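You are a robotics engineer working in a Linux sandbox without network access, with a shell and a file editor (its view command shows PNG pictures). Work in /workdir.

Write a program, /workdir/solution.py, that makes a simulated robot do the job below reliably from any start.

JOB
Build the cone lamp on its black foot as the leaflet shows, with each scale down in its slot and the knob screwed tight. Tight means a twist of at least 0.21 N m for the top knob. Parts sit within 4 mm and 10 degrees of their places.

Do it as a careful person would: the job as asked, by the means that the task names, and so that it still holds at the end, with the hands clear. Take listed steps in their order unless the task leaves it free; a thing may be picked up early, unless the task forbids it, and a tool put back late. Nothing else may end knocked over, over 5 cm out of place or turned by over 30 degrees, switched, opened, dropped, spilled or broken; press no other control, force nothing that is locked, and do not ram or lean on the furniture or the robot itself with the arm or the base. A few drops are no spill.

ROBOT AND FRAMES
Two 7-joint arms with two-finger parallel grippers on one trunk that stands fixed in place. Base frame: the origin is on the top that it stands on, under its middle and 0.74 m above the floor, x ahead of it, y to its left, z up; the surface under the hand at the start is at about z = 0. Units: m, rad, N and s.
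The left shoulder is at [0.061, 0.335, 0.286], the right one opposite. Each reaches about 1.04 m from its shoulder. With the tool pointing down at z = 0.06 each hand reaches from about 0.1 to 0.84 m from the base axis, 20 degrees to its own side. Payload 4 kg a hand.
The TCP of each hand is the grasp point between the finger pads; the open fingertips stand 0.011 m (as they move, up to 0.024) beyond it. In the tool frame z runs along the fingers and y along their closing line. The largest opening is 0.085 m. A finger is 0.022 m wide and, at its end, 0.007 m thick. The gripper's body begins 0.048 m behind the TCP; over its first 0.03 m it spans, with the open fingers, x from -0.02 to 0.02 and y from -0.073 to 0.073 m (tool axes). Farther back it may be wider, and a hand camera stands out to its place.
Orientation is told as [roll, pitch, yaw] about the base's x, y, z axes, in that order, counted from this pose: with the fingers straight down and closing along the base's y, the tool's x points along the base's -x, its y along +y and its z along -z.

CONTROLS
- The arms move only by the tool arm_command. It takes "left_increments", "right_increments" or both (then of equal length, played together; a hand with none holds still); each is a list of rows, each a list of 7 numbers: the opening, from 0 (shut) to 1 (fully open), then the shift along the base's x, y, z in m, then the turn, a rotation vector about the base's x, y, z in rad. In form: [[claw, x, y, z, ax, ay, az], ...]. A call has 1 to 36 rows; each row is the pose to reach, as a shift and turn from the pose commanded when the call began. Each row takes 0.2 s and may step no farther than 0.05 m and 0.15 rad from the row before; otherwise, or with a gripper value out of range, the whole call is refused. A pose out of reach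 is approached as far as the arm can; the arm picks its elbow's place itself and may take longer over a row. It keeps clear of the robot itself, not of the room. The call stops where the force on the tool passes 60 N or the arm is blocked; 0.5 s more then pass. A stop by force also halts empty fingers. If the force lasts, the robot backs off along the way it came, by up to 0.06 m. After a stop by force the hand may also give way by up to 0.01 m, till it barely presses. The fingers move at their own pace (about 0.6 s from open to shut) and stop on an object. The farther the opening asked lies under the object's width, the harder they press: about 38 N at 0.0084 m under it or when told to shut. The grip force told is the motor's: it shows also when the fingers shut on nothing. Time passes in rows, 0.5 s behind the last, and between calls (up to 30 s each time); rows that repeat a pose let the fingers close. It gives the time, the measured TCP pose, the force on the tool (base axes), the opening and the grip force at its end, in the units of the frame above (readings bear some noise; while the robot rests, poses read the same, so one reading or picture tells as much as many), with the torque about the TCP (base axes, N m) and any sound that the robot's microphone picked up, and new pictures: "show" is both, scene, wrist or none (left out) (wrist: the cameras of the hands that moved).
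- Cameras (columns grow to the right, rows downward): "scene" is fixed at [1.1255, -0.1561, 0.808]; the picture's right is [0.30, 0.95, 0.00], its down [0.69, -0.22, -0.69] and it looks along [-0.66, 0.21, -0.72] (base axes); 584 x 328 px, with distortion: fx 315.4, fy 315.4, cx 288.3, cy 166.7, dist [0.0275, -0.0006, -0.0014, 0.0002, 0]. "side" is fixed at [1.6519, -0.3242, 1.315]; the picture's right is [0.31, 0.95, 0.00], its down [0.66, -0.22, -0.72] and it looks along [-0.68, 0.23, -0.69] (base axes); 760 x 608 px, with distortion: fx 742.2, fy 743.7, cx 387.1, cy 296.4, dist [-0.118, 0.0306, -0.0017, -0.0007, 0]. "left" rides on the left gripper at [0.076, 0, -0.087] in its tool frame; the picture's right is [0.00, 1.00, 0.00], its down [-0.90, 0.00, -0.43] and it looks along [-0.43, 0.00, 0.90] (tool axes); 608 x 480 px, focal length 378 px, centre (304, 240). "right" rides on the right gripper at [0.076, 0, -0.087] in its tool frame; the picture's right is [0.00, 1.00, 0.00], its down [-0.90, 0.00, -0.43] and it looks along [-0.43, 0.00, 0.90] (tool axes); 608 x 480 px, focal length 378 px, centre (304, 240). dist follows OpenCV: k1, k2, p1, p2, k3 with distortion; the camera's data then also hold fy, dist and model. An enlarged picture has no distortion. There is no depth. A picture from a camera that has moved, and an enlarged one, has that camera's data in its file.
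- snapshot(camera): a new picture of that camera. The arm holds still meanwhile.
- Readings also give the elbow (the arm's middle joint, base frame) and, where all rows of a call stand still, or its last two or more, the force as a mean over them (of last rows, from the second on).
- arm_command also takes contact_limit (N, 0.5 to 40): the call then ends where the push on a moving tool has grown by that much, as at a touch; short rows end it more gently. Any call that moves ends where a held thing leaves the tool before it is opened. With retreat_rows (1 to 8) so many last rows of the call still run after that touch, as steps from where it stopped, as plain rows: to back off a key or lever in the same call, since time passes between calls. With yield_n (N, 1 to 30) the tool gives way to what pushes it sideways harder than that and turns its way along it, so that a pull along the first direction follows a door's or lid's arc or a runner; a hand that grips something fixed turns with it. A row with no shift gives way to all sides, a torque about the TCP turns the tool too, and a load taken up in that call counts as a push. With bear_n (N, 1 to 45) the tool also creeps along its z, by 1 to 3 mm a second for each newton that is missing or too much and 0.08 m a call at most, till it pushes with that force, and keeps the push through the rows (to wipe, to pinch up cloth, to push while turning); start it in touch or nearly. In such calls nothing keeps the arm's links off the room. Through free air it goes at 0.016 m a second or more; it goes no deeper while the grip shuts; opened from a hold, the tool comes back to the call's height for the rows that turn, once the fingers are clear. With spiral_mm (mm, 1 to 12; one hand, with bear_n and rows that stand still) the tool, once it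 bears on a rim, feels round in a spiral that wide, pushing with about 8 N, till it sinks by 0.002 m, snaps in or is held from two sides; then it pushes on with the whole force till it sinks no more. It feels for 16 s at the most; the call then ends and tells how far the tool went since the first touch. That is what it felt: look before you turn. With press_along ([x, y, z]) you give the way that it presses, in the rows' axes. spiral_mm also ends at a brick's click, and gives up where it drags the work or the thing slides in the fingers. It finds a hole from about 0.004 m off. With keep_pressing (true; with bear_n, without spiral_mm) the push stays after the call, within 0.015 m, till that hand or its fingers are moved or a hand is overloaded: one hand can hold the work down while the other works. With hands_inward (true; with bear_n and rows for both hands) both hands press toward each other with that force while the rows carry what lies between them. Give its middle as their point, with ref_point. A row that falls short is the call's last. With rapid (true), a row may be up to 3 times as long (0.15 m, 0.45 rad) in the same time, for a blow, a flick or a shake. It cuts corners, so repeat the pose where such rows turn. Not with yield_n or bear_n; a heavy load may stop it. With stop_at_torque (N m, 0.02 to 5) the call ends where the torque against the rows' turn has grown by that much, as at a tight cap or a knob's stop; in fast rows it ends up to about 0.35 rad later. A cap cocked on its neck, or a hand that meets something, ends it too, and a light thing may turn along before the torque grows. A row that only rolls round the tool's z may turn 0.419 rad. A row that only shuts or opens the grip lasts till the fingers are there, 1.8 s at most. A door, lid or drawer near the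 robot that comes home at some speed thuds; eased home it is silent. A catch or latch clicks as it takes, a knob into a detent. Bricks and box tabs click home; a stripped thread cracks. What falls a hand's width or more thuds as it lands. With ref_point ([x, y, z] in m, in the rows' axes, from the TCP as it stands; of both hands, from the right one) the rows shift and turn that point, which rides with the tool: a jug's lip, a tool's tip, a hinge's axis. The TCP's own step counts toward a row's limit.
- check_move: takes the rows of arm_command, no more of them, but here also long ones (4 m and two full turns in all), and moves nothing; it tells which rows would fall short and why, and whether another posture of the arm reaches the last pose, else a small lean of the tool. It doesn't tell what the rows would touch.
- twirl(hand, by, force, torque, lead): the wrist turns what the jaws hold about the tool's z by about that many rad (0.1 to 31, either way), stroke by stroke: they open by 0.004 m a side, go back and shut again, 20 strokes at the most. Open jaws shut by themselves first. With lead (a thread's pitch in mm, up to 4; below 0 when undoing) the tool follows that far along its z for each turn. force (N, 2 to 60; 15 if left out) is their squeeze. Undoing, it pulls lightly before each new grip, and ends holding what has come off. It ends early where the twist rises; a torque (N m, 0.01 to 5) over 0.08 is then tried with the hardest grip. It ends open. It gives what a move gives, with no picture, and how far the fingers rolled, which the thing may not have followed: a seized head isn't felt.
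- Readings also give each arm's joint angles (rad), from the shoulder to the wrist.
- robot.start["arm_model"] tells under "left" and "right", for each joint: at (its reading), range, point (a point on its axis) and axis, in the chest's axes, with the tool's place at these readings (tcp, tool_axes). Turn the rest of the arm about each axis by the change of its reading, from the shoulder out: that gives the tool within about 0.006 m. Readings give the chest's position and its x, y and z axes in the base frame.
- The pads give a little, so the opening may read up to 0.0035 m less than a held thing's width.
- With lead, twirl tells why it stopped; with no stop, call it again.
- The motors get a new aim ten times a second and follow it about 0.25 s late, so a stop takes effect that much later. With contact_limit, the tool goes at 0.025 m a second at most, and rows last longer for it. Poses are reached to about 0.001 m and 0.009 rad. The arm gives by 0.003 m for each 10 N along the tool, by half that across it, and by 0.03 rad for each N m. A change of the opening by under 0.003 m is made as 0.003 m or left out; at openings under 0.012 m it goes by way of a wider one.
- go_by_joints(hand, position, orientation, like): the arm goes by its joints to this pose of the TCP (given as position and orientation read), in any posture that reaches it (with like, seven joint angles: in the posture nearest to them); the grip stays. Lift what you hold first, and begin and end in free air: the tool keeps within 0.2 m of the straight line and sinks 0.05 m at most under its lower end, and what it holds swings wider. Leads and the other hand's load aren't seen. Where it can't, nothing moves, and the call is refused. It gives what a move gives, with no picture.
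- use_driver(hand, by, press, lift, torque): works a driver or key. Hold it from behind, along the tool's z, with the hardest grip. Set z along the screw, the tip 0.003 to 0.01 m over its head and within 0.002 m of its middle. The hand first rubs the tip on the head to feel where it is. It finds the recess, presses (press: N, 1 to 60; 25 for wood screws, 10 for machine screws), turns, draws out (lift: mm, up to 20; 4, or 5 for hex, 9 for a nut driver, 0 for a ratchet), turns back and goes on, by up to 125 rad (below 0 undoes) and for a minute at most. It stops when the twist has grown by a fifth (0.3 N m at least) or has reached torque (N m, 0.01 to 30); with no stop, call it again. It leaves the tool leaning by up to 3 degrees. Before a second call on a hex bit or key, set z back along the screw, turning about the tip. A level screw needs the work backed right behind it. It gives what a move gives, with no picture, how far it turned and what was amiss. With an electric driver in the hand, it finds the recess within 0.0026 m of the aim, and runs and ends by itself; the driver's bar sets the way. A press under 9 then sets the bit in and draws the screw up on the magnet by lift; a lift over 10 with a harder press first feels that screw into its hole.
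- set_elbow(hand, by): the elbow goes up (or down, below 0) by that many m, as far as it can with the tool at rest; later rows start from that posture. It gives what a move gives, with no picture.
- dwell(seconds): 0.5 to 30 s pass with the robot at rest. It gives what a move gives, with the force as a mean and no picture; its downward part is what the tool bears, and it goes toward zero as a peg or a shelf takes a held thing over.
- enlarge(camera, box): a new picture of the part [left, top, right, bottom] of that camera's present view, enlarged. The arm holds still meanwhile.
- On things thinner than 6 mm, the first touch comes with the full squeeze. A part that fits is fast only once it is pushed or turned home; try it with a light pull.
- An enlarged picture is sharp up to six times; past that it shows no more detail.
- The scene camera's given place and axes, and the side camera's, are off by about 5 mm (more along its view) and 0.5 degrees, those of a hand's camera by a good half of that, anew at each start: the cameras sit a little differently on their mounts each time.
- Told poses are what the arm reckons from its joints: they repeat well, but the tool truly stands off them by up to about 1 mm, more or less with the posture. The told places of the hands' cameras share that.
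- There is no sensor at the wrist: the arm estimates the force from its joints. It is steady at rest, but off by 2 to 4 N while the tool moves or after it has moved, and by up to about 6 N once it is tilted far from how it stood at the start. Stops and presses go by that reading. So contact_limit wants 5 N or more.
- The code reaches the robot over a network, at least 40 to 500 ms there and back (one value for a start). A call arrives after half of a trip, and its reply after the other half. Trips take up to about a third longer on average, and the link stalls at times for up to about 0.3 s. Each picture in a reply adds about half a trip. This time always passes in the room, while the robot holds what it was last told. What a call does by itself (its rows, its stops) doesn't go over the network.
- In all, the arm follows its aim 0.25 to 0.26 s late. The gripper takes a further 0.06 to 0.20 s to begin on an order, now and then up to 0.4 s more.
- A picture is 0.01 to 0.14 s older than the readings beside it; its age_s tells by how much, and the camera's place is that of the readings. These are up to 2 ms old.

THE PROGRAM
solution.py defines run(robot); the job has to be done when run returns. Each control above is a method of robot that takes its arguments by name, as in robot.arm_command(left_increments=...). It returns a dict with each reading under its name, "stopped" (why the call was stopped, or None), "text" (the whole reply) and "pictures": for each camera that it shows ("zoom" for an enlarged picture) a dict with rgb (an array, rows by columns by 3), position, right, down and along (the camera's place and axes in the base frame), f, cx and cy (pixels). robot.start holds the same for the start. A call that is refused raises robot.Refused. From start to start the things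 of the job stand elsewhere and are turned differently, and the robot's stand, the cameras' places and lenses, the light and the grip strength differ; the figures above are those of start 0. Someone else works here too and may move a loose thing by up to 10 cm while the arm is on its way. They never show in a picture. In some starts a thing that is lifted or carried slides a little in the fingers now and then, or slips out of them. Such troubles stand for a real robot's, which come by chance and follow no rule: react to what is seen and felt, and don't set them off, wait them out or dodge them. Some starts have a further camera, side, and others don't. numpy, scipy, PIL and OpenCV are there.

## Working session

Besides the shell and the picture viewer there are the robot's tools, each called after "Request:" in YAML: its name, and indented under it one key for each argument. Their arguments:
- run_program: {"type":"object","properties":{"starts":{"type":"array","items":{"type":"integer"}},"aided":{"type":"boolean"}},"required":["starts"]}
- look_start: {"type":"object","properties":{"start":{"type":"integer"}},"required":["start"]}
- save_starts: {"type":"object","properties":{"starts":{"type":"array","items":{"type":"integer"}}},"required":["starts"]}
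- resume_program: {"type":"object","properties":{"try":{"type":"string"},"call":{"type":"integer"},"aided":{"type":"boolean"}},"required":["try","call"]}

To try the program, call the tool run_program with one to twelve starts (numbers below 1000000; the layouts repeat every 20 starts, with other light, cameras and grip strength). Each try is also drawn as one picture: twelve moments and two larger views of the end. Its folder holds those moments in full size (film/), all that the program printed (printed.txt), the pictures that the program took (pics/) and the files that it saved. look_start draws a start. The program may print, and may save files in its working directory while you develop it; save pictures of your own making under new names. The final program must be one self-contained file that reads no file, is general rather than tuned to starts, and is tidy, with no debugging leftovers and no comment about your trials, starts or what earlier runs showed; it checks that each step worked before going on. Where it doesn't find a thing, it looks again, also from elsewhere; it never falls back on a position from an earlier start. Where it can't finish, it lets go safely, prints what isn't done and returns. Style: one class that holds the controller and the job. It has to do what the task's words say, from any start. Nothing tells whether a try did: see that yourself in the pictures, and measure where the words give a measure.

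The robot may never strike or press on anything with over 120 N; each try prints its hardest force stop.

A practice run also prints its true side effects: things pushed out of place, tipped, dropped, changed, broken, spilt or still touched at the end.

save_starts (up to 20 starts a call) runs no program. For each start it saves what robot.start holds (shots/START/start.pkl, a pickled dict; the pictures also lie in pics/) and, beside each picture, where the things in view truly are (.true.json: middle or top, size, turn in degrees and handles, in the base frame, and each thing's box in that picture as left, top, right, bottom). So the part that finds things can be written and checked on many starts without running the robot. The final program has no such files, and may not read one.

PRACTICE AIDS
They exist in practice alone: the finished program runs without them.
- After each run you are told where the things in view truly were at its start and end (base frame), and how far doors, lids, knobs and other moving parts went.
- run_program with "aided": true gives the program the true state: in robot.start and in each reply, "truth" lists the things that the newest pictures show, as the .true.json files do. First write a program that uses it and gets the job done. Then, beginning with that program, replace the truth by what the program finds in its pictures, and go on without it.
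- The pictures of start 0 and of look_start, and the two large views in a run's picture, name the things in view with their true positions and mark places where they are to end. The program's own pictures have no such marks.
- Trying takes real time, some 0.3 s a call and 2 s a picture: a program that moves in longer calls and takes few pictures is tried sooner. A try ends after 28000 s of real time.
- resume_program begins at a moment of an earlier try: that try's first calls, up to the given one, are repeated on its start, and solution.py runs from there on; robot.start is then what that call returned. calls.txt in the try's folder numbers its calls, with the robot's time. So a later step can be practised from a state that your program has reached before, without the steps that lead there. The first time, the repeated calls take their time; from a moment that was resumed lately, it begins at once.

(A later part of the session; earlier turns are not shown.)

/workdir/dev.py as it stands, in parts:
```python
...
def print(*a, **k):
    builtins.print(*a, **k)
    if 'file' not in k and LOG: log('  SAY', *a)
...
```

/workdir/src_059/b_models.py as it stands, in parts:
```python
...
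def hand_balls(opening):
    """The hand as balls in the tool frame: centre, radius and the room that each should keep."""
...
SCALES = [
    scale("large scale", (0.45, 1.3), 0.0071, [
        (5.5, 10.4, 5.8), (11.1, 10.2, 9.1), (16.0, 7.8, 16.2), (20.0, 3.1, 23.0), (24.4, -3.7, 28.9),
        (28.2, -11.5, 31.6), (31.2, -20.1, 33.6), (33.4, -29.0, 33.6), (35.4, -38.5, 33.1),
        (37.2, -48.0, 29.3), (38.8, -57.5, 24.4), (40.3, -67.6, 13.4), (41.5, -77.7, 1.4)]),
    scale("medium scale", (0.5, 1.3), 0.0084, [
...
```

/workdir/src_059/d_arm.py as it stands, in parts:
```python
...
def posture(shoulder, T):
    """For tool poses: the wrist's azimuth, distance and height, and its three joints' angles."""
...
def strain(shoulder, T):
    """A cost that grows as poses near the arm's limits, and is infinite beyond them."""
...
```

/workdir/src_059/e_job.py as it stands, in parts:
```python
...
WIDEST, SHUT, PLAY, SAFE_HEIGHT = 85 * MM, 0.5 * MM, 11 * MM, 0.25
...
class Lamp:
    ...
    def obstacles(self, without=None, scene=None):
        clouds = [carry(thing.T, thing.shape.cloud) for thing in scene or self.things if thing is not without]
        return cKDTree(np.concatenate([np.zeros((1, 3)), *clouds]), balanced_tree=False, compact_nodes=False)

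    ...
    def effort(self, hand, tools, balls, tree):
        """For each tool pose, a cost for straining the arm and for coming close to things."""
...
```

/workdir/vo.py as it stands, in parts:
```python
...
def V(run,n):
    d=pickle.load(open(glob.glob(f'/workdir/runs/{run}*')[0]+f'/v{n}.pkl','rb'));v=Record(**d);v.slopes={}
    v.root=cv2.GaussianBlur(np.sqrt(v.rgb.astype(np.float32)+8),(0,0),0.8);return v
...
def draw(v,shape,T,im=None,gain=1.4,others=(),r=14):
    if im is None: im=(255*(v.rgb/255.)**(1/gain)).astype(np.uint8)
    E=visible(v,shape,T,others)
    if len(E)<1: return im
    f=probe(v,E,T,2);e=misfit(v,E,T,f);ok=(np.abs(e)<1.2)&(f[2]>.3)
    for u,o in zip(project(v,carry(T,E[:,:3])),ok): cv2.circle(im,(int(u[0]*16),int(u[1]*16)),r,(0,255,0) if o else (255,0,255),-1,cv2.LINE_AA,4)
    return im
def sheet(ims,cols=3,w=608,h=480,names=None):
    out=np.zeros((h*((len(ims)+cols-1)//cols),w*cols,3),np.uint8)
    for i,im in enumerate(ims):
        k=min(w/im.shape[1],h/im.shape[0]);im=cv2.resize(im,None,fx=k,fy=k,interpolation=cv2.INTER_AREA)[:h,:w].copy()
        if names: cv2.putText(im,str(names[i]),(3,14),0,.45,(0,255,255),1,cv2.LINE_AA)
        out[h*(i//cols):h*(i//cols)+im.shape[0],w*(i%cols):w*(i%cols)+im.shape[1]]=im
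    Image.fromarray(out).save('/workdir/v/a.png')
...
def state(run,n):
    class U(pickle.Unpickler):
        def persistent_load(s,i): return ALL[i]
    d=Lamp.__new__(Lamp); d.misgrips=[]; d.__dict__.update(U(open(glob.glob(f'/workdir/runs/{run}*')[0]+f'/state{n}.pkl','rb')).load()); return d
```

```bash
cd /workdir && cat t66.py; cat t27.py; sed -n 80,140p dev.py; cat x15.py
```

```text
from t65 import *
import re
def chain(d,part):
    out=[]
    for k in range(3):
        if min(d.plan(part,part.T[None],.03,g).cost for g in (part.shape.steep_grips,))<TOO_COSTLY or d.makeshift(part): return out+['OK']
        b=d.best_drag(part)
        if not b: return out+['X']
        c=inv(d.kit)@b.poses[-1]@inv(part.T)@d.kit; w=(b.poses[-1]-part.T)[:3,3]@d.kit[:3,:3]*1000
        out.append(f"{b.cost:.0f}{b.hand.name[0]}"+f"({w[0]:.0f},{w[1]:.0f},{heading(c)/DEG:.0f}d)"); part.T=b.poses[-1]
    return out
def job(a):
    d=state(*a); part=[s for s in sum(d.scales,[]) if not s.seat][0]; d.misgrips=[]; d.things=d.others(*[s for s in d.scales[1] if s.seat is d.racks[1] and part.shape is s.shape]); t=time.process_time()
    K=inv(d.kit)@part.T; m=carry(K,part.shape.cloud).mean(0)-K[:3,3]
    return f"{a[0][9:]}/{a[1]} {(K[:2,3]*1000).round()} leaf {np.arctan2(m[1],m[0])/DEG:.0f} lean {lean(K)/DEG:.0f}: {' '.join(chain(d,part))} {time.process_time()-t:.0f}s"
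if __name__=='__main__':
    cases=[]
    for f in sorted(glob.glob('runs/057*/log.txt'))+['runs/051_start125/log.txt','runs/050_start130/log.txt']:
        run=f.split('/')[1]; last=None
        for n in sorted(int(s.split('state')[-1][:-4]) for s in glob.glob(f'runs/{run}/state*')):
            d=state(run,n); p=[s for s in sum(d.scales,[]) if not s.seat and getattr(s,'seen',True) and 0<s.T[2,3]<.07]
            if p and (last is None or not d.sits(p[0].T,last,.01,.3)): cases.append((run,n)); last=p[0].T
    cases=[c for c in cases if str(c[1]) in sys.argv[1:] or len(sys.argv)<2]
    with mp.Pool(2) as p:
        for r in p.imap(job,cases): print(r,flush=True)
from vo import *
import time, multiprocessing as mp
which=sys.argv[1]
run,n={'knob':('040_start119',544),'ring':('040_start119',None),'sleeve':('040_start119',None),'medium':('040_start119',None)}[which]
import re
L=open('runs/040_start119/log.txt').read()
if n is None: n=int(re.search(r'thread '+{'ring':'small ring','sleeve':'sleeve','medium':'medium ring'}[which]+r' #(\d+)',L)[1])
def job(xy):
    d=state(run,n); part={'knob':d.knob,'ring':d.rings[2],'sleeve':d.sleeve,'medium':d.rings[1]}[which]
    rng=np.random.default_rng(abs(hash(xy))%10000)
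    rest=part.shape.rests[rng.choice([0,1,2,2,2]) if which=='knob' else -1][0]
    T=pose(z=MAT_TOP,rz=rng.uniform(0,7))@rest; c=carry(T,part.shape.cloud).mean(0)
    part.T=d.kit@pose(xy[0]-c[0],xy[1]-c[1])@T
    if d.obstacles(part).query(carry(part.T,part.shape.cloud))[0].min()<2*MM or norm((part.T-d.foot.T)[:2,3])<.05: return '#'
    goals=d.foot.T@pose(z=POST_TOP,rz=np.arange(12)*30*DEG)
    if which=='sleeve': goals=np.concatenate([goals,goals@pose(z=SLEEVE.height,rx=np.pi)])
    u=0
    for k in range(6):
        if d.plan(part,goals,.01).cost<TOO_COSTLY or d.plan(part,np.concatenate(d.free_places(part)),.03).cost<TOO_COSTLY or d.makeshift(part): return 'u' if u else '.12345'[k]
        b=min(d.drags(part),key=lambda c:c.cost)
        d.move_up=lambda s,*a: d.things.__setitem__(slice(None),d.others(s))
        if b.cost>TOO_COSTLY and d.uncover(part): u=1; continue
        if b.cost>TOO_COSTLY: return 'X' if k==0 else 'x'
        part.T=pose(*(b.way-.02*unit(b.way)*(not b.hooked)))@part.T
    return '6'
if __name__=='__main__':
    xs=np.arange(-.39,.40,.03); ys=np.arange(.15,-.16,-.03); t=time.time()
    with mp.Pool(os.cpu_count()) as p: r=p.map(job,[(x,y) for y in ys for x in xs],1)
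    print(which,round(time.time()-t)); print('\n'.join(' '.join(r[i*len(xs):(i+1)*len(xs)]) for i in range(len(ys))))
        if sys._getframe(1).f_code.co_name not in ('take', 'make_reachable', 'set_aside', 'retrieve'): pass
        elif p.cost < np.inf: log(f"   plan {part.shape.name} at {where(part.T)}: {p.hand.name} cost {p.cost:.1f} tool lean {180-lean(part.T@p.grip)/DEG:.0f} lift {p.lift*1000} posture {posture(p.hand.shoulder, part.T@p.grip)[3:]}")
        else: log(f"   plan {part.shape.name} at {where(part.T)}: none")
        return p
    def proof(self, part, T):
        r = Lamp.proof(self, part, T); log(f'   proof {part.shape.name} {where(r[1])} kit {carry(inv(self.kit),r[1][None,:3,3])*1000} moved {norm((r[1]-T)[:3,3])*1000:.1f} {r[0]:.2f}'); return r
    def calibrate(self, hand):
        Lamp.calibrate(self, hand); log(f"  cal {hand.name} mount {twist(hand.mount)*1000} post {where(self.foot.T)}")
def _step(name):
    def g(self, *a, **k):
        log(f"{name} {a[0].shape.name if a and hasattr(a[0],'shape') and hasattr(a[0].shape,'name') else ''} #{self.calls} t={self.readings['t']:.0f} cpu={time.process_time()-self.cpu:.0f}")
        if name in ('thread', 'insert_scale', 'set_knob', 'tighten_knob', 'review', 'clear_round_foot', 'retrieve'): self.save()
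        return getattr(Lamp, name)(self, *a, **k)
    setattr(Dev, name, g)
for _n in STEPS: _step(_n)
def run(robot):
    global LOG, JOINTS
    JOINTS = open('joints.txt', 'w')
    cv2.setNumThreads(1); LOG = open('log.txt', 'w')
    d = Dev(robot); d.cpu = time.process_time()
    try: MAIN(d)
    except Exception: log(traceback.format_exc()); print('EXC', traceback.format_exc().strip().split('\n')[-1])
    log(f"end #{d.calls} t={d.readings['t']:.0f} cpu={time.process_time()-d.cpu:.0f}")
def MAIN(d):
    d.restore('/workdir/runs/054_start216/state468.pkl')
    try: d.fill(0); print('filled')
    except RuntimeError as e: print('giveup',e)
    d.withdraw()
```

```bash
cd /workdir && cat vo.py; nproc; cat > t70.py <<'E'
from vo import *
d=state('059_start243',613)
part=[s for s in d.scales[1] if not s.seat][0]; print(part.T[:3,3])
for name,g in [('steep',part.shape.steep_grips),('width',part.shape.makeshifts[0]),('pinch',part.shape.makeshifts[1])]:
    G=part.T@g.tools
    for h in d.hands:
        s=strain(h.shoulder,G); e=d.effort(h,G,hand_balls(g.width+PLAY),d.obstacles())
        k=np.argsort(e)[:4]
        print(name,h.name,np.isfinite(s).sum(),len(s),[(int(i),round(s[i],1),round(e[i],1)) for i in k])
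        if name=='width' and h.name=='left':
            for i in range(len(G)):
                if G[i,2,2]<0: print(i,posture(h.shoulder,G[i]).round(2).tolist(),round(s[i],1),round(e[i],1))
E
python t70.py
```

```text
"""offline access to the views that dev.py saved"""
import os
os.environ["OPENBLAS_NUM_THREADS"]="1"
import pickle,glob,sys
from PIL import Image
exec(compile(''.join(open(f).read() for f in sorted(glob.glob('/workdir/src/[a-e]_*.py'))),'src','exec'))
np.set_printoptions(precision=2,suppress=True,linewidth=200);cv2.setNumThreads(1)
SHAPES={s.name:s for s in(FOOT,SLEEVE,KNOB,*RINGS,*SCALES,LEAFLET,PEG,RACKS[0].board)}
def V(run,n):
    d=pickle.load(open(glob.glob(f'/workdir/runs/{run}*')[0]+f'/v{n}.pkl','rb'));v=Record(**d);v.slopes={}
    v.root=cv2.GaussianBlur(np.sqrt(v.rgb.astype(np.float32)+8),(0,0),0.8);return v
def six(T): return np.r_[twist(T)[:3]*1000,twist(T)[3:]/DEG]
def where(T): return f"{(T[:3,3]*1000).round(1)} yaw {heading(T)/DEG:.1f} lean {lean(T)/DEG:.1f}"
def draw(v,shape,T,im=None,gain=1.4,others=(),r=14):
    if im is None: im=(255*(v.rgb/255.)**(1/gain)).astype(np.uint8)
    E=visible(v,shape,T,others)
    if len(E)<1: return im
    f=probe(v,E,T,2);e=misfit(v,E,T,f);ok=(np.abs(e)<1.2)&(f[2]>.3)
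    for u,o in zip(project(v,carry(T,E[:,:3])),ok): cv2.circle(im,(int(u[0]*16),int(u[1]*16)),r,(0,255,0) if o else (255,0,255),-1,cv2.LINE_AA,4)
    return im
def sheet(ims,cols=3,w=608,h=480,names=None):
    out=np.zeros((h*((len(ims)+cols-1)//cols),w*cols,3),np.uint8)
    for i,im in enumerate(ims):
        k=min(w/im.shape[1],h/im.shape[0]);im=cv2.resize(im,None,fx=k,fy=k,interpolation=cv2.INTER_AREA)[:h,:w].copy()
        if names: cv2.putText(im,str(names[i]),(3,14),0,.45,(0,255,255),1,cv2.LINE_AA)
        out[h*(i//cols):h*(i//cols)+im.shape[0],w*(i%cols):w*(i%cols)+im.shape[1]]=im
    Image.fromarray(out).save('/workdir/v/a.png')
def fitparams(make,p0,views,Ts,free,reach=(2,1,.6,.4),others=()):
    """make(p)->shape with the same number of edges; Ts one per view or a single one; free: indices of pose coords"""
    p=np.array(p0,float);n=len(p);one=not isinstance(Ts,list);Ts=[Ts] if one else Ts
    for r in reach:
        S=make(p);dE=[]
        for i in range(n):
            q=p.copy();q[i]+=1e-4;dE.append((make(q).edges-S.edges)/1e-4)
        dE=np.array(dE);obs=[]
        S.edges=np.c_[S.edges,np.arange(len(S.edges))]
        for k,v in enumerate(views):
            T=Ts[0 if one else k];E=visible(v,S,T,others)
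            if len(E)<8: continue
            idx=E[:,13].astype(int);E=E[:,:13];f=probe(v,E,T,max(2,r*MM*resolution(v,T)));obs.append((v,0 if one else k,idx,f))
        def P(x,k):
            s=np.zeros(6);s[free]=x[n+k*len(free):n+(k+1)*len(free)]*1e-3;return Ts[k]@pose(*s)
        def res(x):
            E=S.edges[:,:13]+np.tensordot(x[:n],dE,1)
            return np.concatenate([misfit(v,E[idx],P(x,k),f)*f[2]/np.sqrt(f[2]**2+.5) for v,k,idx,f in obs]+[x[:n]*.05])
        x=least_squares(res,np.zeros(n+len(free)*len(Ts)),loss='cauchy',f_scale=.7).x;p+=x[:n];Ts=[P(x,k) for k in range(len(Ts))]
    return p,(Ts[0] if one else Ts)
ALL = [FOOT, SLEEVE, KNOB, LEAFLET, *RINGS, *SCALES, *(r.board for r in RACKS), PEG]
def state(run,n):
    class U(pickle.Unpickler):
        def persistent_load(s,i): return ALL[i]
    d=Lamp.__new__(Lamp); d.misgrips=[]; d.__dict__.update(U(open(glob.glob(f'/workdir/runs/{run}*')[0]+f'/state{n}.pkl','rb')).load()); return d
2
[0.19 0.4  0.01]
steep left 10 14 [(13, np.float64(1.0), np.float64(274.9)), (7, np.float64(1.0), np.float64(285.5)), (6, np.float64(1.0), np.float64(285.5)), (12, np.float64(1.0), np.float64(286.9))]
steep right 5 14 [(13, np.float64(0.3), np.float64(274.3)), (12, np.float64(0.3), np.float64(286.3)), (11, np.float64(0.4), np.float64(297.2)), (10, np.float64(0.6), np.float64(306.8))]
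width left 4 28 [(16, np.float64(0.8), np.float64(0.8)), (17, np.float64(1.7), np.float64(1.7)), (15, np.float64(1.0), np.float64(3.0)), (14, np.float64(0.0), np.float64(64.4))]
14 [-0.14, 0.31, -0.06, 0.44, 0.83, -0.03] 0.0 64.4
15 [-0.14, 0.31, -0.06, 0.44, 0.83, 3.11] 1.0 3.0
16 [-0.04, 0.26, 0.0, 0.55, 0.58, -0.05] 0.8 0.8
17 [-0.04, 0.26, 0.0, 0.55, 0.58, 3.09] 1.7 1.7
18 [0.15, 0.2, 0.04, 0.86, 0.31, -0.17] inf inf
19 [0.15, 0.2, 0.04, 0.86, 0.31, 2.97] inf inf
20 [0.52, 0.14, 0.06, 2.43, 0.14, -1.36] inf inf
21 [0.52, 0.14, 0.06, 2.43, 0.14, 1.78] inf inf
22 [1.13, 0.13, 0.06, -2.59, 0.29, -1.99] inf inf
23 [1.13, 0.13, 0.06, -2.59, 0.29, 1.16] inf inf
24 [1.66, 0.16, 0.04, -1.68, 0.33, -2.34] inf inf
25 [1.66, 0.16, 0.04, -1.68, 0.33, 0.81] inf inf
26 [1.94, 0.21, -0.01, -0.97, 0.47, -2.76] inf inf
27 [1.94, 0.21, -0.01, -0.97, 0.47, 0.38] inf inf
width right 4 28 [(17, np.float64(1.1), np.float64(56.3)), (16, np.float64(1.1), np.float64(56.3)), (15, np.float64(0.6), np.float64(59.2)), (14, np.float64(0.6), np.float64(64.9))]
pinch left 0 100 [(0, np.float64(inf), np.float64(inf)), (1, np.float64(inf), np.float64(inf)), (2, np.float64(inf), np.float64(inf)), (3, np.float64(inf), np.float64(inf))]
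pinch right 0 100 [(0, np.float64(inf), np.float64(inf)), (1, np.float64(inf), np.float64(inf)), (2, np.float64(inf), np.float64(inf)), (3, np.float64(inf), np.float64(inf))]
```

```bash
cd /workdir && for n in 664 756 852 1489 1570; do grep -A34 "^hand_over medium scale #$n" runs/059_start240/log.txt | grep -v refine | awk '/SAY/{print;exit}1' | cut -c1-130 | awk '!/locate held/ || c++<3'; done; grep -A34 "^hand_over medium scale #461" runs/059_start244/log.txt | awk '/SAY/{print;exit}1' | cut -c1-130
```

```text
hand_over medium scale #664 t=1324 cpu=122
    locate medium scale v97 [ 0.1 -0.2 -1.   1.  -0.4  0.5] share 0.59 n 148
    feel #672 True off [-0.1 -0.2  0.1] F [1.4 1.1 0.8] M [-2.   1.7  1. ]
    grip True w 4.0 f 29.2 F [3.2 1.9 1.6]
    feel #674 True off [-0.5  0.8  0.7] F [ 0.6  1.7 -1.8] M [-2.1  4.6  0. ]
    locate held v98 [ 6.7  0.1 -2.9 -0.4 -6.9 -0.5] share 0.23 n 102
    locate held v98 [  0.    0.2   5.5  -0.2 -12.3  -0.9] share 0.30 n 89
    locate held v98 [ 6.4  0.5  6.5  0.6 -0.7 -1. ] share 0.19 n 117
      #684 arm_command  ['right hand out of reach, approached as far as the arm can: row 3 (row 3: joint 6 at its end (1 is at the
    locate medium scale v99 [-0.8 -2.5 -5.5 -1.3  0.9  3.9] share 0.12 n 113
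  SAY Trying again: the medium scale doesn't show in the fingers.
hand_over medium scale #756 t=1537 cpu=149
    locate medium scale v109 [ 0.8  2.   0.1 -3.2  0.1 -1. ] share 0.59 n 91
    feel #762 True off [-0.2 -0.4 -0.4] F [1.9 0.5 0.8] M [-0.6  2.4 -1.2]
    grip True w 3.6 f 28.5 F [1.9 0.7 0.9]
    feel #764 True off [-0.4 -0.   0.1] F [ 1.6 -1.3 -2.1] M [-1.2  1.5 -2. ]
    locate held v110 [-0.8  0.5  1.  -0.2 -0.7 -0.5] share 0.53 n 76
    locate held v110 [ 2.8  0.5 -2.3 -0.1  0.2 -0.8] share 0.47 n 72
    locate held v110 [-6.8  0.6  5.3 -0.4  0.7 -0.6] share 0.59 n 70
    locate medium scale v111 [ 4.1  6.7 -3.3 -0.5 -1.6 -3.2] share 0.29 n 110
  SAY Trying again: the medium scale doesn't show in the fingers.
hand_over medium scale #852 t=1746 cpu=175
    locate medium scale v121 [ 0.7  1.  -0.1 -3.   0.3 -1. ] share 0.59 n 91
    feel #858 True off [ 0.  -0.7  0.3] F [ 0.5 -0.8 -0.5] M [-1.1 -0.1  0.5]
    grip True w 3.3 f 28.5 F [ 0.4 -0.5 -0.4]
    feel #860 True off [ 0.3 -0.2 -0.1] F [ 0.1 -1.6 -1.3] M [-0.1 -0.3 -1.4]
    locate held v122 [-4.7  1.   5.4 -1.   6.7 -0.6] share 0.53 n 71
    locate held v122 [-1.2  0.9  3.6 -0.3  8.9 -0.8] share 0.51 n 79
    locate held v122 [-5.5  1.5  2.2 -0.2  4.9 -0.6] share 0.62 n 71
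    locate medium scale v123 [ 2.5  3.8  4.1  4.1 -2.9 -3.2] share 0.35 n 112
  SAY Trying again: the medium scale doesn't show in the fingers.
hand_over medium scale #1489 t=3370 cpu=586
    locate medium scale v208 [-2.6 -2.3  4.7  2.6  1.1 -1.2] share 0.58 n 88
    feel #1496 True off [-0.1 -0.5  0.5] F [-0.1 -1.4  1.6] M [ 0.3 -1.8 -1.6]
    grip True w 3.6 f 28.7 F [-0.1 -1.5  1.6]
    feel #1498 True off [-0.  -0.   0.1] F [-1.1 -1.9 -1.4] M [-1.   0.5 -1.7]
    locate held v209 [ 5.9 -0.7 -2.5 -0.2 -5.7  0.7] share 0.18 n 99
    locate held v209 [ 6.9 -0.8  5.1  0.4 -6.7 -0. ] share 0.20 n 117
    locate held v209 [-3.2 -0.1  5.9  1.1 -1.4  0.1] share 0.24 n 85
    locate medium scale v210 [ 4.  -2.2 -7.1  2.7 -2.  -4.2] share 0.26 n 112
  SAY Trying again: the medium scale doesn't show in the fingers.
hand_over medium scale #1570 t=3545 cpu=612
    locate medium scale v220 [-2.8 -3.7  4.8 -1.9 -0.4 -1.3] share 0.59 n 146
    feel #1576 True off [-0.5 -0.3  0.5] F [-0.3 -2.   0.1] M [0.6 0.9 1.5]
    grip True w 3.6 f 29.0 F [-0.2 -2.1  0.8]
    feel #1578 True off [ 0.1  0.5 -0.2] F [ 0.2 -3.2 -1.3] M [ 1.2  0.4 -0.4]
    locate held v221 [ 3.7 -0.2  7.7  0.2  1.7  0.5] share 0.17 n 94
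    locate held v221 [ 5.7  1.9  3.7 -0.2 -0.  -0.3] share 0.19 n 124
    locate held v221 [ 3.4  1.8  9.2  0.8  8.4 -0.5] share 0.21 n 99
    locate medium scale v222 [ 6.9  4.4  0.5 -9.1 -1.7  2.9] share 0.28 n 113
  SAY Trying again: the medium scale doesn't show in the fingers.
hand_over medium scale #461 t=777 cpu=66
    locate medium scale v68 [ 0.7  0.4 -0.7  0.3  0.5  0. ] share 0.78 n 76
    feel #471 True off [0.2 0.1 0.2] F [ 0.1  0.1 -0.8] M [ 0.3 -0.1 -0.8]
    grip True w 63.6 f 33.7 F [ 0.1 -0.2  0. ]
    feel #473 True off [-0.2 -0.2  0.6] F [-1.2 -0.3  0.7] M [ 2.3 -0.9 -1.7]
    refine held v69 [ 0.5  0.2  0.3  0.  -0.5 -0.1] share 0.08 n 99
    locate held v69 [-6.   0.7  5.7  0.6 -0.2  0.9] share 0.32 n 100
    locate held v69 [-5.2  0.5  2.3  0.4  4.8  0.9] share 0.30 n 100
    locate held v69 [-6.7  0.7  4.8  0.6 -8.7  0.9] share 0.32 n 100
    locate held v69 [-7.4 -0.  -4.7 -0.1 -5.7 -0. ] share 0.24 n 92
    locate held v69 [-4.4 -0.9  7.6 -0.3 -5.9  0.4] share 0.15 n 106
    locate held v69 [-8.2 -0.2 -1.   0.7 -4.7  0.1] share 0.34 n 92
    locate held v69 [ 0.5  0.7  7.1  0.3 -7.7  0. ] share 0.08 n 110
    locate held v69 [-5.3 -1.  -3.9  0.1  0.3 -0.4] share 0.38 n 86
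    locate held v69 [ 9.8 -1.2 16.7  0.1 -2.6  0.2] share 0.15 n 111
    locate held v69 [-4.  -0.5 -0.6  0.5 -0.5  1.3] share 0.35 n 84
    locate held v69 [ 6.9 -1.6 23.1  0.1 -2.3 -0.1] share 0.17 n 124
    locate held v69 [ -2.3  -0.6   4.9   0.2 -11.3  -0.1] share 0.28 n 85
    locate held v69 [-0.7 -2.  14.7  0.2  0.2  0. ] share 0.15 n 85
    locate held v69 [ 0.5 -0.5  4.8 -0.6 -8.7  2.6] share 0.30 n 93
    locate held v69 [-10.5  -1.    7.3  -0.4   4.7   0. ] share 0.14 n 79
    locate medium scale v70 [-0.3 -0.5  3.9  1.7 -0.5 -3.1] share 0.20 n 113
  SAY Trying again: the medium scale doesn't show in the fingers.
```

```bash
cd /workdir && cat > t71.py <<'E'
from vo import *
ims=[];names=[]
for run,ns in (('059_start240',(98,99,110,111,122,123,209,210,221,222)),('059_start244',(69,70))):
    for n in ns:
        v=V(run,n); im=(255*(v.rgb/255.)**(1/1.4)).astype(np.uint8)
        T=[T for nm,T in v.things if nm=='medium scale' and T[2,3]>.3][0]
        ims.append(draw(v,SCALES[1],T,im,r=20)); names.append(n)
sheet(ims,4,400,316,names)
E
python t71.py
```

```text
(no output)
```

View /workdir/v/a.png

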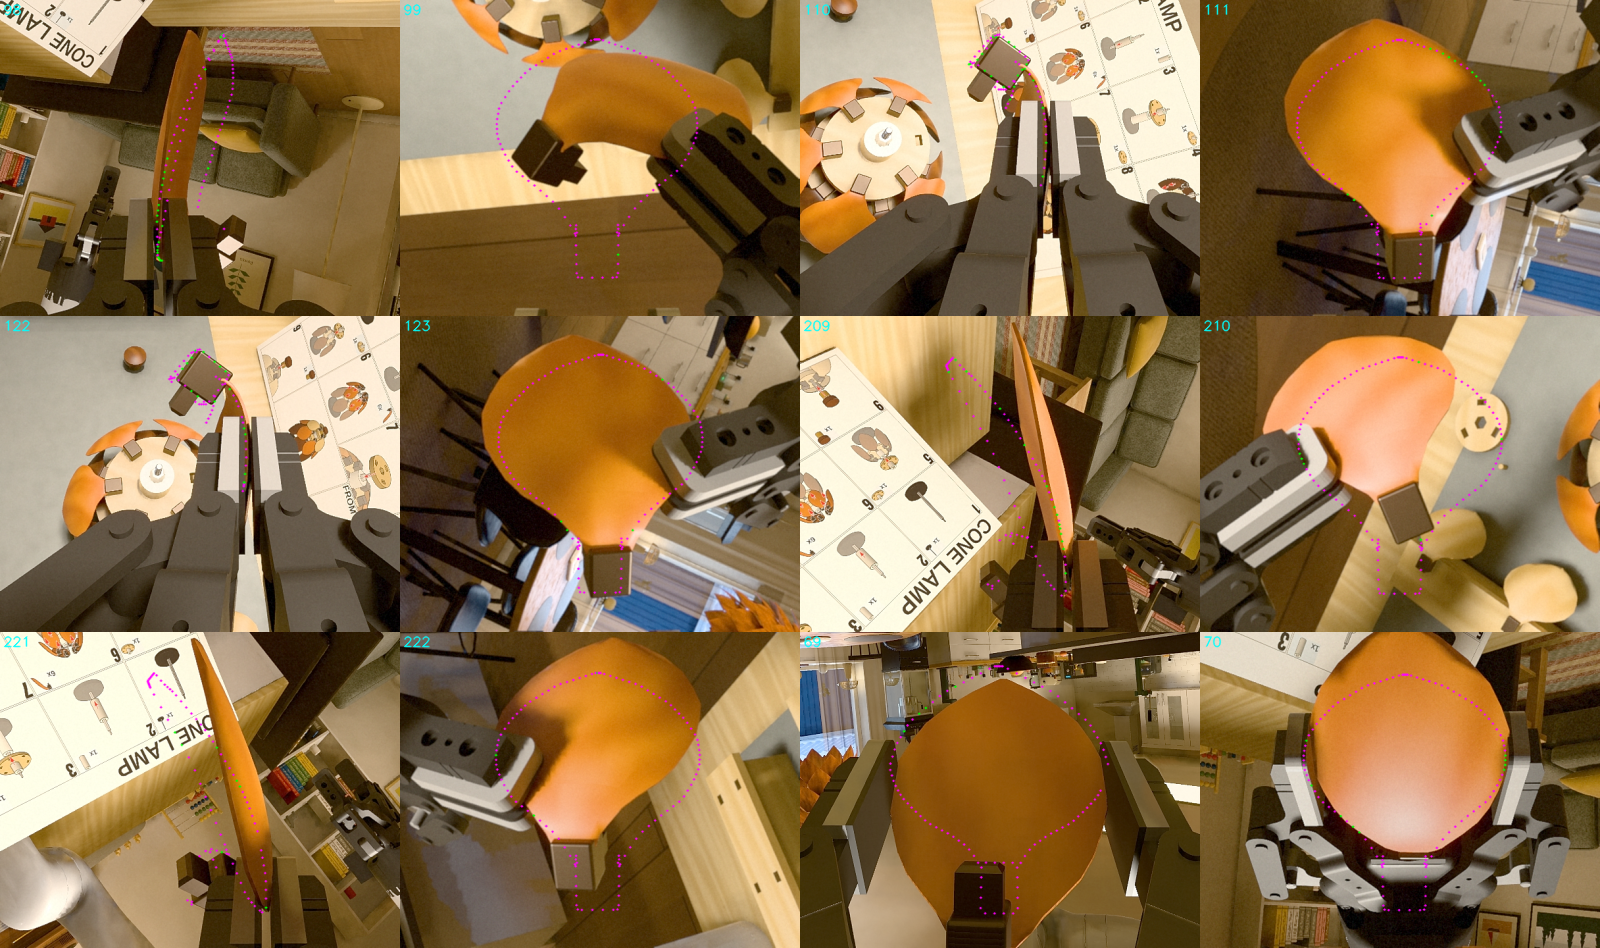

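```bash
cd /workdir && cat src/c_vision.py
```

```text
# ---------------------------------------------------------------- pictures

NO_FIT = Record(T=pose(), share=0.0, count=0)


def faces_of(things):
    return [carry(thing.T, thing.shape.faces) for thing in things]


def project(view, points):
    seen = (points - view.T[:3, 3]) @ view.T[:3, :3]
    return seen[..., :2] / np.maximum(seen[..., 2:], 1e-3) * view.f + view.centre


def onto(view, pixels, height):
    """Where the rays of pixels meet a level plane."""
    rays = np.c_[(pixels - view.centre) / view.f, np.ones(len(pixels))] @ view.T[:3, :3].T
    return view.T[:3, 3] + rays * (height - view.T[2, 3]) / rays[:, 2:]


def inside(view, pixels):
    return ((pixels > 3) & (pixels < np.array(view.rgb.shape[1::-1]) - 4)).all(-1)


def covered(view, points, faces):
    """Which points lie behind one of the triangles."""
    eye = view.T[:3, 3]
    if not len(points):
        return np.zeros(0, bool)
    pixels, corners = project(view, points), project(view, faces)
    corners = faces[((corners.max(1) > pixels.min(0)) & (corners.min(1) < pixels.max(0))).all(1)] - eye
    planes = np.cross(corners[:, [1, 2, 0]], corners[:, [2, 0, 1]])
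    volume = (planes[:, 0] * corners[:, 0]).sum(1)
    planes = (planes / np.where(np.abs(volume) < 1e-14, np.inf, volume)[:, None, None]).astype(np.float32)
    rays = (points - eye - 1.5 * MM * unit(points - eye)).astype(np.float32)
    a, b, c = (rays @ planes[:, k].T for k in range(3))
    return ((a > 0) & (b > 0) & (c > 0) & (a + b + c > 1)).any(1)


def visible(view, shape, T, others=()):
    """The edge samples of a shape that show in a view, and not end on."""
    sight = unit(carry(inv(T), view.T[None, :3, 3]) - shape.edges[:, :3])
    along, one_side, other_side = (shape.edges[:, 3:12].reshape(-1, 3, 3) * sight[:, None]).sum(2).T
    edges = shape.edges[(one_side * other_side <= 0) & (np.abs(along) < 0.993)]
    edges = evenly(edges[inside(view, project(view, carry(T, edges[:, :3])))], 400)
    faces = np.concatenate([carry(T, shape.faces), view.fingers, *others])
    return edges[~covered(view, carry(T, edges[:, :3]), faces)]


def traced(view, edges, T):
    """The pixels of edge samples and their normals in the picture."""
    local = (inv(view.T) @ T).astype(np.float32)
    seen = carry(local, edges[:, :3].astype(np.float32))
    tangent = edges[:, 3:6].astype(np.float32) @ np.swapaxes(local[..., :3, :3], -1, -2)
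    flat = seen[..., :2] / np.maximum(seen[..., 2:], 1e-3)
    along = unit(tangent[..., :2] - flat * tangent[..., 2:])
    return flat * np.float32(view.f) + view.centre.astype(np.float32), along[..., ::-1] * np.float32([-1, 1])


def contrast(change, tone):
    return length(change) * (tone * (change[..., 0] + change[..., 1]) >= 0)


def resolution(view, T):
    """Pixels to the metre at a pose."""
    return view.f / max((T[:3, 3] - view.T[:3, 3]) @ view.T[:3, 2], 0.02)


def support(view, edges, poses, slack):
    """For many poses, how well the picture has edges within some pixels of the samples."""
    shrink = 2 ** max(0, round(np.log2(max(slack, 1e-3)) * 2) / 2)
    if shrink not in view.slopes:
        small = cv2.resize(view.root, None, fx=1 / shrink, fy=1 / shrink, interpolation=cv2.INTER_AREA)
        small = cv2.GaussianBlur(small, (0, 0), 0.6)
        view.slopes[shrink] = [cv2.Sobel(small, cv2.CV_32F, k, 1 - k) / 4 for k in (1, 0)]
    scores = []
    for chunk in np.array_split(poses, len(poses) // 2000 + 1):
        pixels, normal = traced(view, edges, chunk)
        spots = ((pixels + 0.5) / shrink - 0.5).astype(np.float32)
        gx, gy = (cv2.remap(slope, spots, None, cv2.INTER_LINEAR) for slope in view.slopes[shrink])
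        nx, ny = normal[..., :1].astype(np.float32), normal[..., 1:].astype(np.float32)
        gain = contrast(gx * nx + gy * ny, edges[:, 12]) - length(gx * ny - gy * nx)
        scores.append((gain / (np.abs(gain) + 1.0)).mean(1))
    return np.concatenate(scores)


def probe(view, edges, T, reach):
    """Looks across each edge sample for the picture's edge: its pixel, normal and strength."""
    pixels, normal = traced(view, edges, T)
    steps = np.arange(-int(reach) - 4, int(reach) + 5)
    lines = pixels[:, None] + steps[:, None] * normal[:, None]
    aside = normal[:, None, ::-1] * [1, -1]
    before, at, after = (cv2.remap(view.root, (lines + k * aside).astype(np.float32), None, cv2.INTER_LINEAR,
                                   borderMode=cv2.BORDER_REPLICATE) for k in (-1.5, 0, 1.5))
    profile = (before + at + after) / 3
    strength = contrast(profile[:, 2:] - profile[:, :-2], edges[:, 12:])
    askew = length(after - before)[:, 2:-2]
    peaks = (strength[:, 1:-1] >= strength[:, 2:]) & (strength[:, 1:-1] >= strength[:, :-2])
    clean = np.maximum(strength[:, 1:-1] - 0.8 * askew, 0) * peaks
    likely = np.sqrt(clean) * np.exp(-0.5 * (steps[2:-2] / (0.6 * reach + 0.5)) ** 2)
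    best, rows = likely.argmax(1), np.arange(len(edges))
    a, b, c = (strength[rows, best + k] for k in range(3))
    offset = steps[best + 2] + np.clip(0.5 * (a - c) / np.minimum(a - 2 * b + c, -1e-6), -0.5, 0.5)
    return pixels + offset[:, None] * normal, normal, clean[rows, best]


def misfit(view, edges, T, found):
    return ((project(view, carry(T, edges[:, :3])) - found[0]) * found[1]).sum(-1)


def plausible(shape, T, views, others):
    """Whether a loose shape is above the table, and a view shows a fair part of it about as red as it should be."""
    if not hasattr(shape, "redness"):
        return True
    samples, faces, redness = carry(T, evenly(shape.cloud, 150)), [carry(T, shape.faces), *others], []
    for view in views:
        points = samples[inside(view, project(view, samples))]
        points = points[~covered(view, points, np.concatenate([view.fingers, *faces]))]
        columns, rows = np.round(project(view, points)).astype(int).T
        redness.append(2 * np.log(view.root[rows, columns, 0] / view.root[rows, columns, 1]))
    low, high = shape.redness
    return (samples[:, 2].min() > -6 * MM and max(map(len, redness)) > 18
            and low < np.percentile(np.concatenate(redness), 65) < high)


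def refine(shape, T, views, give, slack, others=()):
    """Fits a pose to the edges in the views.

    give tells how far each of the pose's own six coordinates may plausibly change. The result
    holds the pose, the number of edge samples that should show and the share of them that do.
    """
    steps = pose(*(1e-5 * np.vstack([np.zeros(6), np.eye(6)])).T)
    prior, change, start = np.diag(np.asarray(give, float) ** -2), np.zeros(6), T
    for k, part in enumerate((1, 0.7, 0.45, 0.25, 0, 0)):
        if k % 2 == 0:
            shown = [(view, edges) for view in views for edges in [visible(view, shape, T, others)] if len(edges) > 7]
        if not shown:
            return Record(T=start, share=0.0, count=0)
        reaches = [max(2, part * slack * resolution(view, T)) for view, _ in shown]
        found = [probe(view, edges, T, reach) for (view, edges), reach in zip(shown, reaches)]
        width = np.concatenate([np.full(len(f[2]), reach / 4) for f, reach in zip(found, reaches)])
        strength = np.concatenate([f[2] for f in found])
        for _ in range(4):
            trial = start @ pose(*change) @ steps
            errors = np.hstack([misfit(view, edges, trial, f) for (view, edges), f in zip(shown, found)])
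            slope = (errors[1:] - errors[0]) / 1e-5
            weight = strength ** 2 / (strength ** 2 + 0.5) / (width ** 2 + errors[0] ** 2) / 4
            change -= np.linalg.solve((slope * weight) @ slope.T + prior, (slope * weight) @ errors[0] + prior @ change)
        T = start @ pose(*change)
    hits = np.exp(-0.5 * errors[0] ** 2) * np.clip(strength / 0.5 - 0.4, 0, 1)
    return Record(T=T, share=hits.mean(), count=len(hits))


def spots(view, width, height, hue, count, others):
    """The places, at a height, of the most marked spots of a hue and about that width."""
    sigma = width * view.f / max(view.T[2, 3] - height, 0.05) / 2.8
    shrink = max(1.0, sigma / 4)
    shade = np.log(view.root) @ np.float32(hue)
    shade = cv2.resize(shade, None, fx=1 / shrink, fy=1 / shrink, interpolation=cv2.INTER_AREA)
    inner, outer = (cv2.GaussianBlur(shade, (0, 0), k * sigma / shrink) for k in (0.8, 1.3))
    mark = inner - outer
    rows, columns = np.nonzero((mark == cv2.dilate(mark, np.ones((7, 7)))) & (mark > 0.005))
    pixels = (np.c_[columns, rows][np.argsort(-mark[rows, columns])] + 0.5) * shrink - 0.5
    places = onto(view, pixels[:5 * count], height)
    return places[~covered(view, places, np.concatenate([view.fingers, *others]))][:count]


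def best_poses(shape, T, guesses, view, slack, count, others=(), edges=None):
    """The few guesses, unlike each other, that the picture supports best."""
    edges = visible(view, shape, T, others) if edges is None else edges
    if len(edges) < 8 or not len(guesses):
        return [T]
    for samples, keep in ((31, 1500), (150, 100)):
        if len(guesses) > keep or keep == 100:
            scores = support(view, evenly(edges, samples), guesses, slack * resolution(view, T))
            guesses = guesses[np.argsort(-scores)[:keep]]
    chosen = []
    while len(guesses) and len(chosen) < count:
        chosen.append(guesses[0])
        gaps = cKDTree(carry(guesses[0], edges[:, :3])).query(carry(guesses, evenly(edges, 20)[:, :3]))[0]
        guesses = guesses[gaps.mean(1) > slack + MM]
    return chosen


def merit(fit):
    return fit.share * fit.count / (fit.count + 25)


def weight(fit):
    """The merit of a fit to several views, in which much of the shape should show."""
    return fit.share * fit.count / (fit.count + 150)


def locate(shape, T, views, guesses, give, slack, others=()):
    """The best fit among guesses round a pose."""
    starts = best_poses(shape, T, guesses, views[-1], slack, 3, others)
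    return max((refine(shape, start, views, give, 2 * slack, others) for start in starts), key=merit)


def detect(shape, views, level, give, others=()):
    """Searches whole pictures for a shape that rests at a level, and gives the best fit."""
    fits = []
    for rest, mark, width, hue in shape.rests:
        mark = carry(rest, np.array([mark]) * MM)[0]
        lying, upright = pose(*-mark) @ rest, abs(rest[2, 2]) > 0.99
        step = min(7.5 * DEG, 3.5 * MM / norm(carry(lying, shape.edges[:, :3])[:, :2], axis=1).mean())
        fold, stray = shape.fold if upright else 1, (1.5 + width / 7) * MM
        turns = np.arange(0, 2 * np.pi / fold, step) if fold else np.zeros(1)
        shifts = spread(x=(stray, 2.5 * MM) if upright else (shape.height / 3, shape.height / 17), y=(stray, 2.5 * MM))
        above = Record(T=pose(z=0.45, rx=np.pi), f=300, centre=300, rgb=np.zeros((600, 600)), fingers=NO_FACES)
        edges = visible(above, shape, lying)
        for view in views:
            places = spots(view, width * MM, level + mark[2], hue, 40 if upright else 12, others)
            guesses = pose(*places.T)[:, None, None] @ pose(rz=turns)[:, None] @ shifts @ lying
            middle = pose(*onto(view, view.centre[None], level + mark[2])[0])
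            for T in best_poses(shape, middle, guesses.reshape(-1, 4, 4), view, 2.5 * MM, 3, edges=edges):
                fits.append(refine(shape, T, [view], give, 5 * MM, others))
    likely = (fit for fit in sorted(fits, key=merit, reverse=True) if plausible(shape, fit.T, views, others))
    fits = [refine(shape, fit.T, views, give, 4 * MM, others) for fit in itertools.islice(likely, 5)]
    fits = [fit for fit in fits if plausible(shape, fit.T, views, others)]
    return max(fits, key=merit, default=NO_FIT)


def unexplained(view, known):
    """The depth of the known things in a view, and for eight directions the way to an edge that is not theirs."""
    slopes = np.array([cv2.Sobel(view.root, cv2.CV_32F, k, 1 - k) for k in (1, 0)])
    gx, gy = np.take_along_axis(slopes, (slopes ** 2).sum(0).argmax(-1)[None, ..., None], -1)[..., 0]
    faint = 70 + 150 * np.median(np.hypot(gx, gy))
    edges = cv2.Canny(np.int16(gx * 100), np.int16(gy * 100), faint, 2 * faint, L2gradient=True)
    depth, screens = np.full(edges.shape, 9, np.float32), faces_of(known)
    for thing in known:
        for pixel in project(view, carry(thing.T, visible(view, thing.shape, thing.T, screens)[:, :3])):
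            cv2.circle(edges, np.int32(pixel + 0.5), 3, 0, -1)
        points = carry(thing.T, thing.shape.cloud)
        np.minimum.at(depth, cells_of(view, project(view, points)), (points - view.T[:3, 3]) @ view.T[:3, 2])
    depth = np.pad(cv2.erode(depth, np.ones((5, 5)))[1:-1, 1:-1], 1)
    for corners in project(view, view.fingers):
        cv2.fillConvexPoly(depth, np.int32(corners), 0)
    askew = np.cos(2 * np.arctan2(gy, gx) - np.arange(8)[:, None, None] * np.pi / 4) < 0.8
    return depth, np.array([cv2.distanceTransform(np.uint8(blank), cv2.DIST_L2, 3) for blank in askew | (edges == 0)])


def cells_of(view, pixels):
    return tuple(np.int32(np.clip(pixels[..., 1 - k] + 0.5, 0, view.rgb.shape[k] - 1)) for k in (0, 1))


def nearness(view, depth, distances, edges, poses, slack):
    """For many poses, how much nearer than by chance the samples in sight lie to such edges."""
    near, scores = np.exp(-0.5 * (distances / slack) ** 2), []
    near -= cv2.GaussianBlur(near.mean(0), (0, 0), 3 * slack + 6)
    for chunk in np.array_split(poses, len(poses) // 2000 + 1):
        pixels, normal = traced(view, edges, chunk)
        direction = np.int32(np.arctan2(normal[..., 1], normal[..., 0]) * (8 / np.pi) + 8.5) % 8
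        axis, cells = (inv(view.T) @ chunk)[:, 2], cells_of(view, pixels)
        in_sight = axis[:, :3] @ edges[:, :3].T + axis[:, 3:] < depth[cells] + (5 + slack) * MM
        scores.append((near[(direction, *cells)] * in_sight).mean(1))
    return np.concatenate(scores)


def likeness(view, depth, shape, poses):
    """For many poses, how much more of the shape in sight has its colour than has not."""
    redness, samples = 2 * np.log(view.root[..., 0] / view.root[..., 1]), evenly(shape.cloud, 12)
    alike = np.float32((shape.redness[0] < redness) & (redness < shape.redness[1]))
    alike -= cv2.blur(alike, (151, 151)) + 0.3
    points = carry(poses, samples)
    cells = cells_of(view, project(view, points))
    return (alike[cells] * ((points - view.T[:3, 3]) @ view.T[:3, 2] < depth[cells] - 3 * MM)).mean(1)


def tumbled(shape, views, spot, reach, perches, known, chance):
    """Fits of a shape that may lie any way: on the mat within reach of a spot, or caught on a perch."""
    middle, flips = pose(*shape.cloud.mean(0)), pose(0, 0, 0, *np.pi * np.linalg.eigh(np.cov(shape.cloud.T))[1])
    centred, maps = moved(inv(middle), shape), [(view, *unexplained(view, known)) for view in views]
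    edges = evenly(thinned(centred.edges[~centred.edges[:, 6:12].any(1)], 10 * MM), 36)
    lying, hull, centred.redness = any_way(chance, 250000), thinned(centred.cloud, 15 * MM), shape.redness
    lying[:, :2, 3] = chance.normal(spot, reach, (len(lying), 2))
    lying[:, 2, 3] = MAT_TOP - (lying[:, 2, :3] @ hull.T).min(1)
    caught = [T @ pose(*chance.normal(0, (0.008, 0.008, 0.004, 0.2, 0.5, 0.3), (30000, 6)).T) @ middle for T in perches]
    fits, screens = [], faces_of(known)
    for poses in (lying, np.concatenate(caught)):
        for slack, keep in ((8, 1500), (6, 1200), (5, 800), (4, 600), (3, 400), (2, 300), (1.5, 12)):
            poses = poses[(poses[:, 2, :3] @ hull.T + poses[:, 2, 3:]).min(1) > -2 * MM]
            scores = [nearness(*seen, edges, poses, slack) + 0.7 * likeness(*seen[:2], centred, poses) for seen in maps]
            poses = poses[np.argsort(-sum(scores))]
            kinds = np.round(np.c_[poses[:, :3, 3] / 0.015, 1.5 * poses[:, :3, 0], 1.5 * poses[:, :3, 2]])
            best = poses[np.sort(np.unique(kinds, axis=0, return_index=True)[1])[:keep]]
            jolts = chance.normal(0, np.repeat([0.5 * MM, 0.016], 3) * slack, (30, len(best), 6))
            poses = np.concatenate([best, *(best @ flips[:, None]), *(best @ pose(*np.moveaxis(jolts, -1, 0)))])
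        fits += [refine(shape, T @ inv(middle), views, np.repeat([5 * MM, 0.1], 3), 3 * MM, screens) for T in best]
    taken = cKDTree(np.concatenate([carry(thing.T, thing.shape.cloud) for thing in known]))
    return [fit for fit in fits if np.median(taken.query(carry(fit.T, shape.cloud))[0]) > 4 * MM
            and plausible(shape, fit.T, views, screens)]
```

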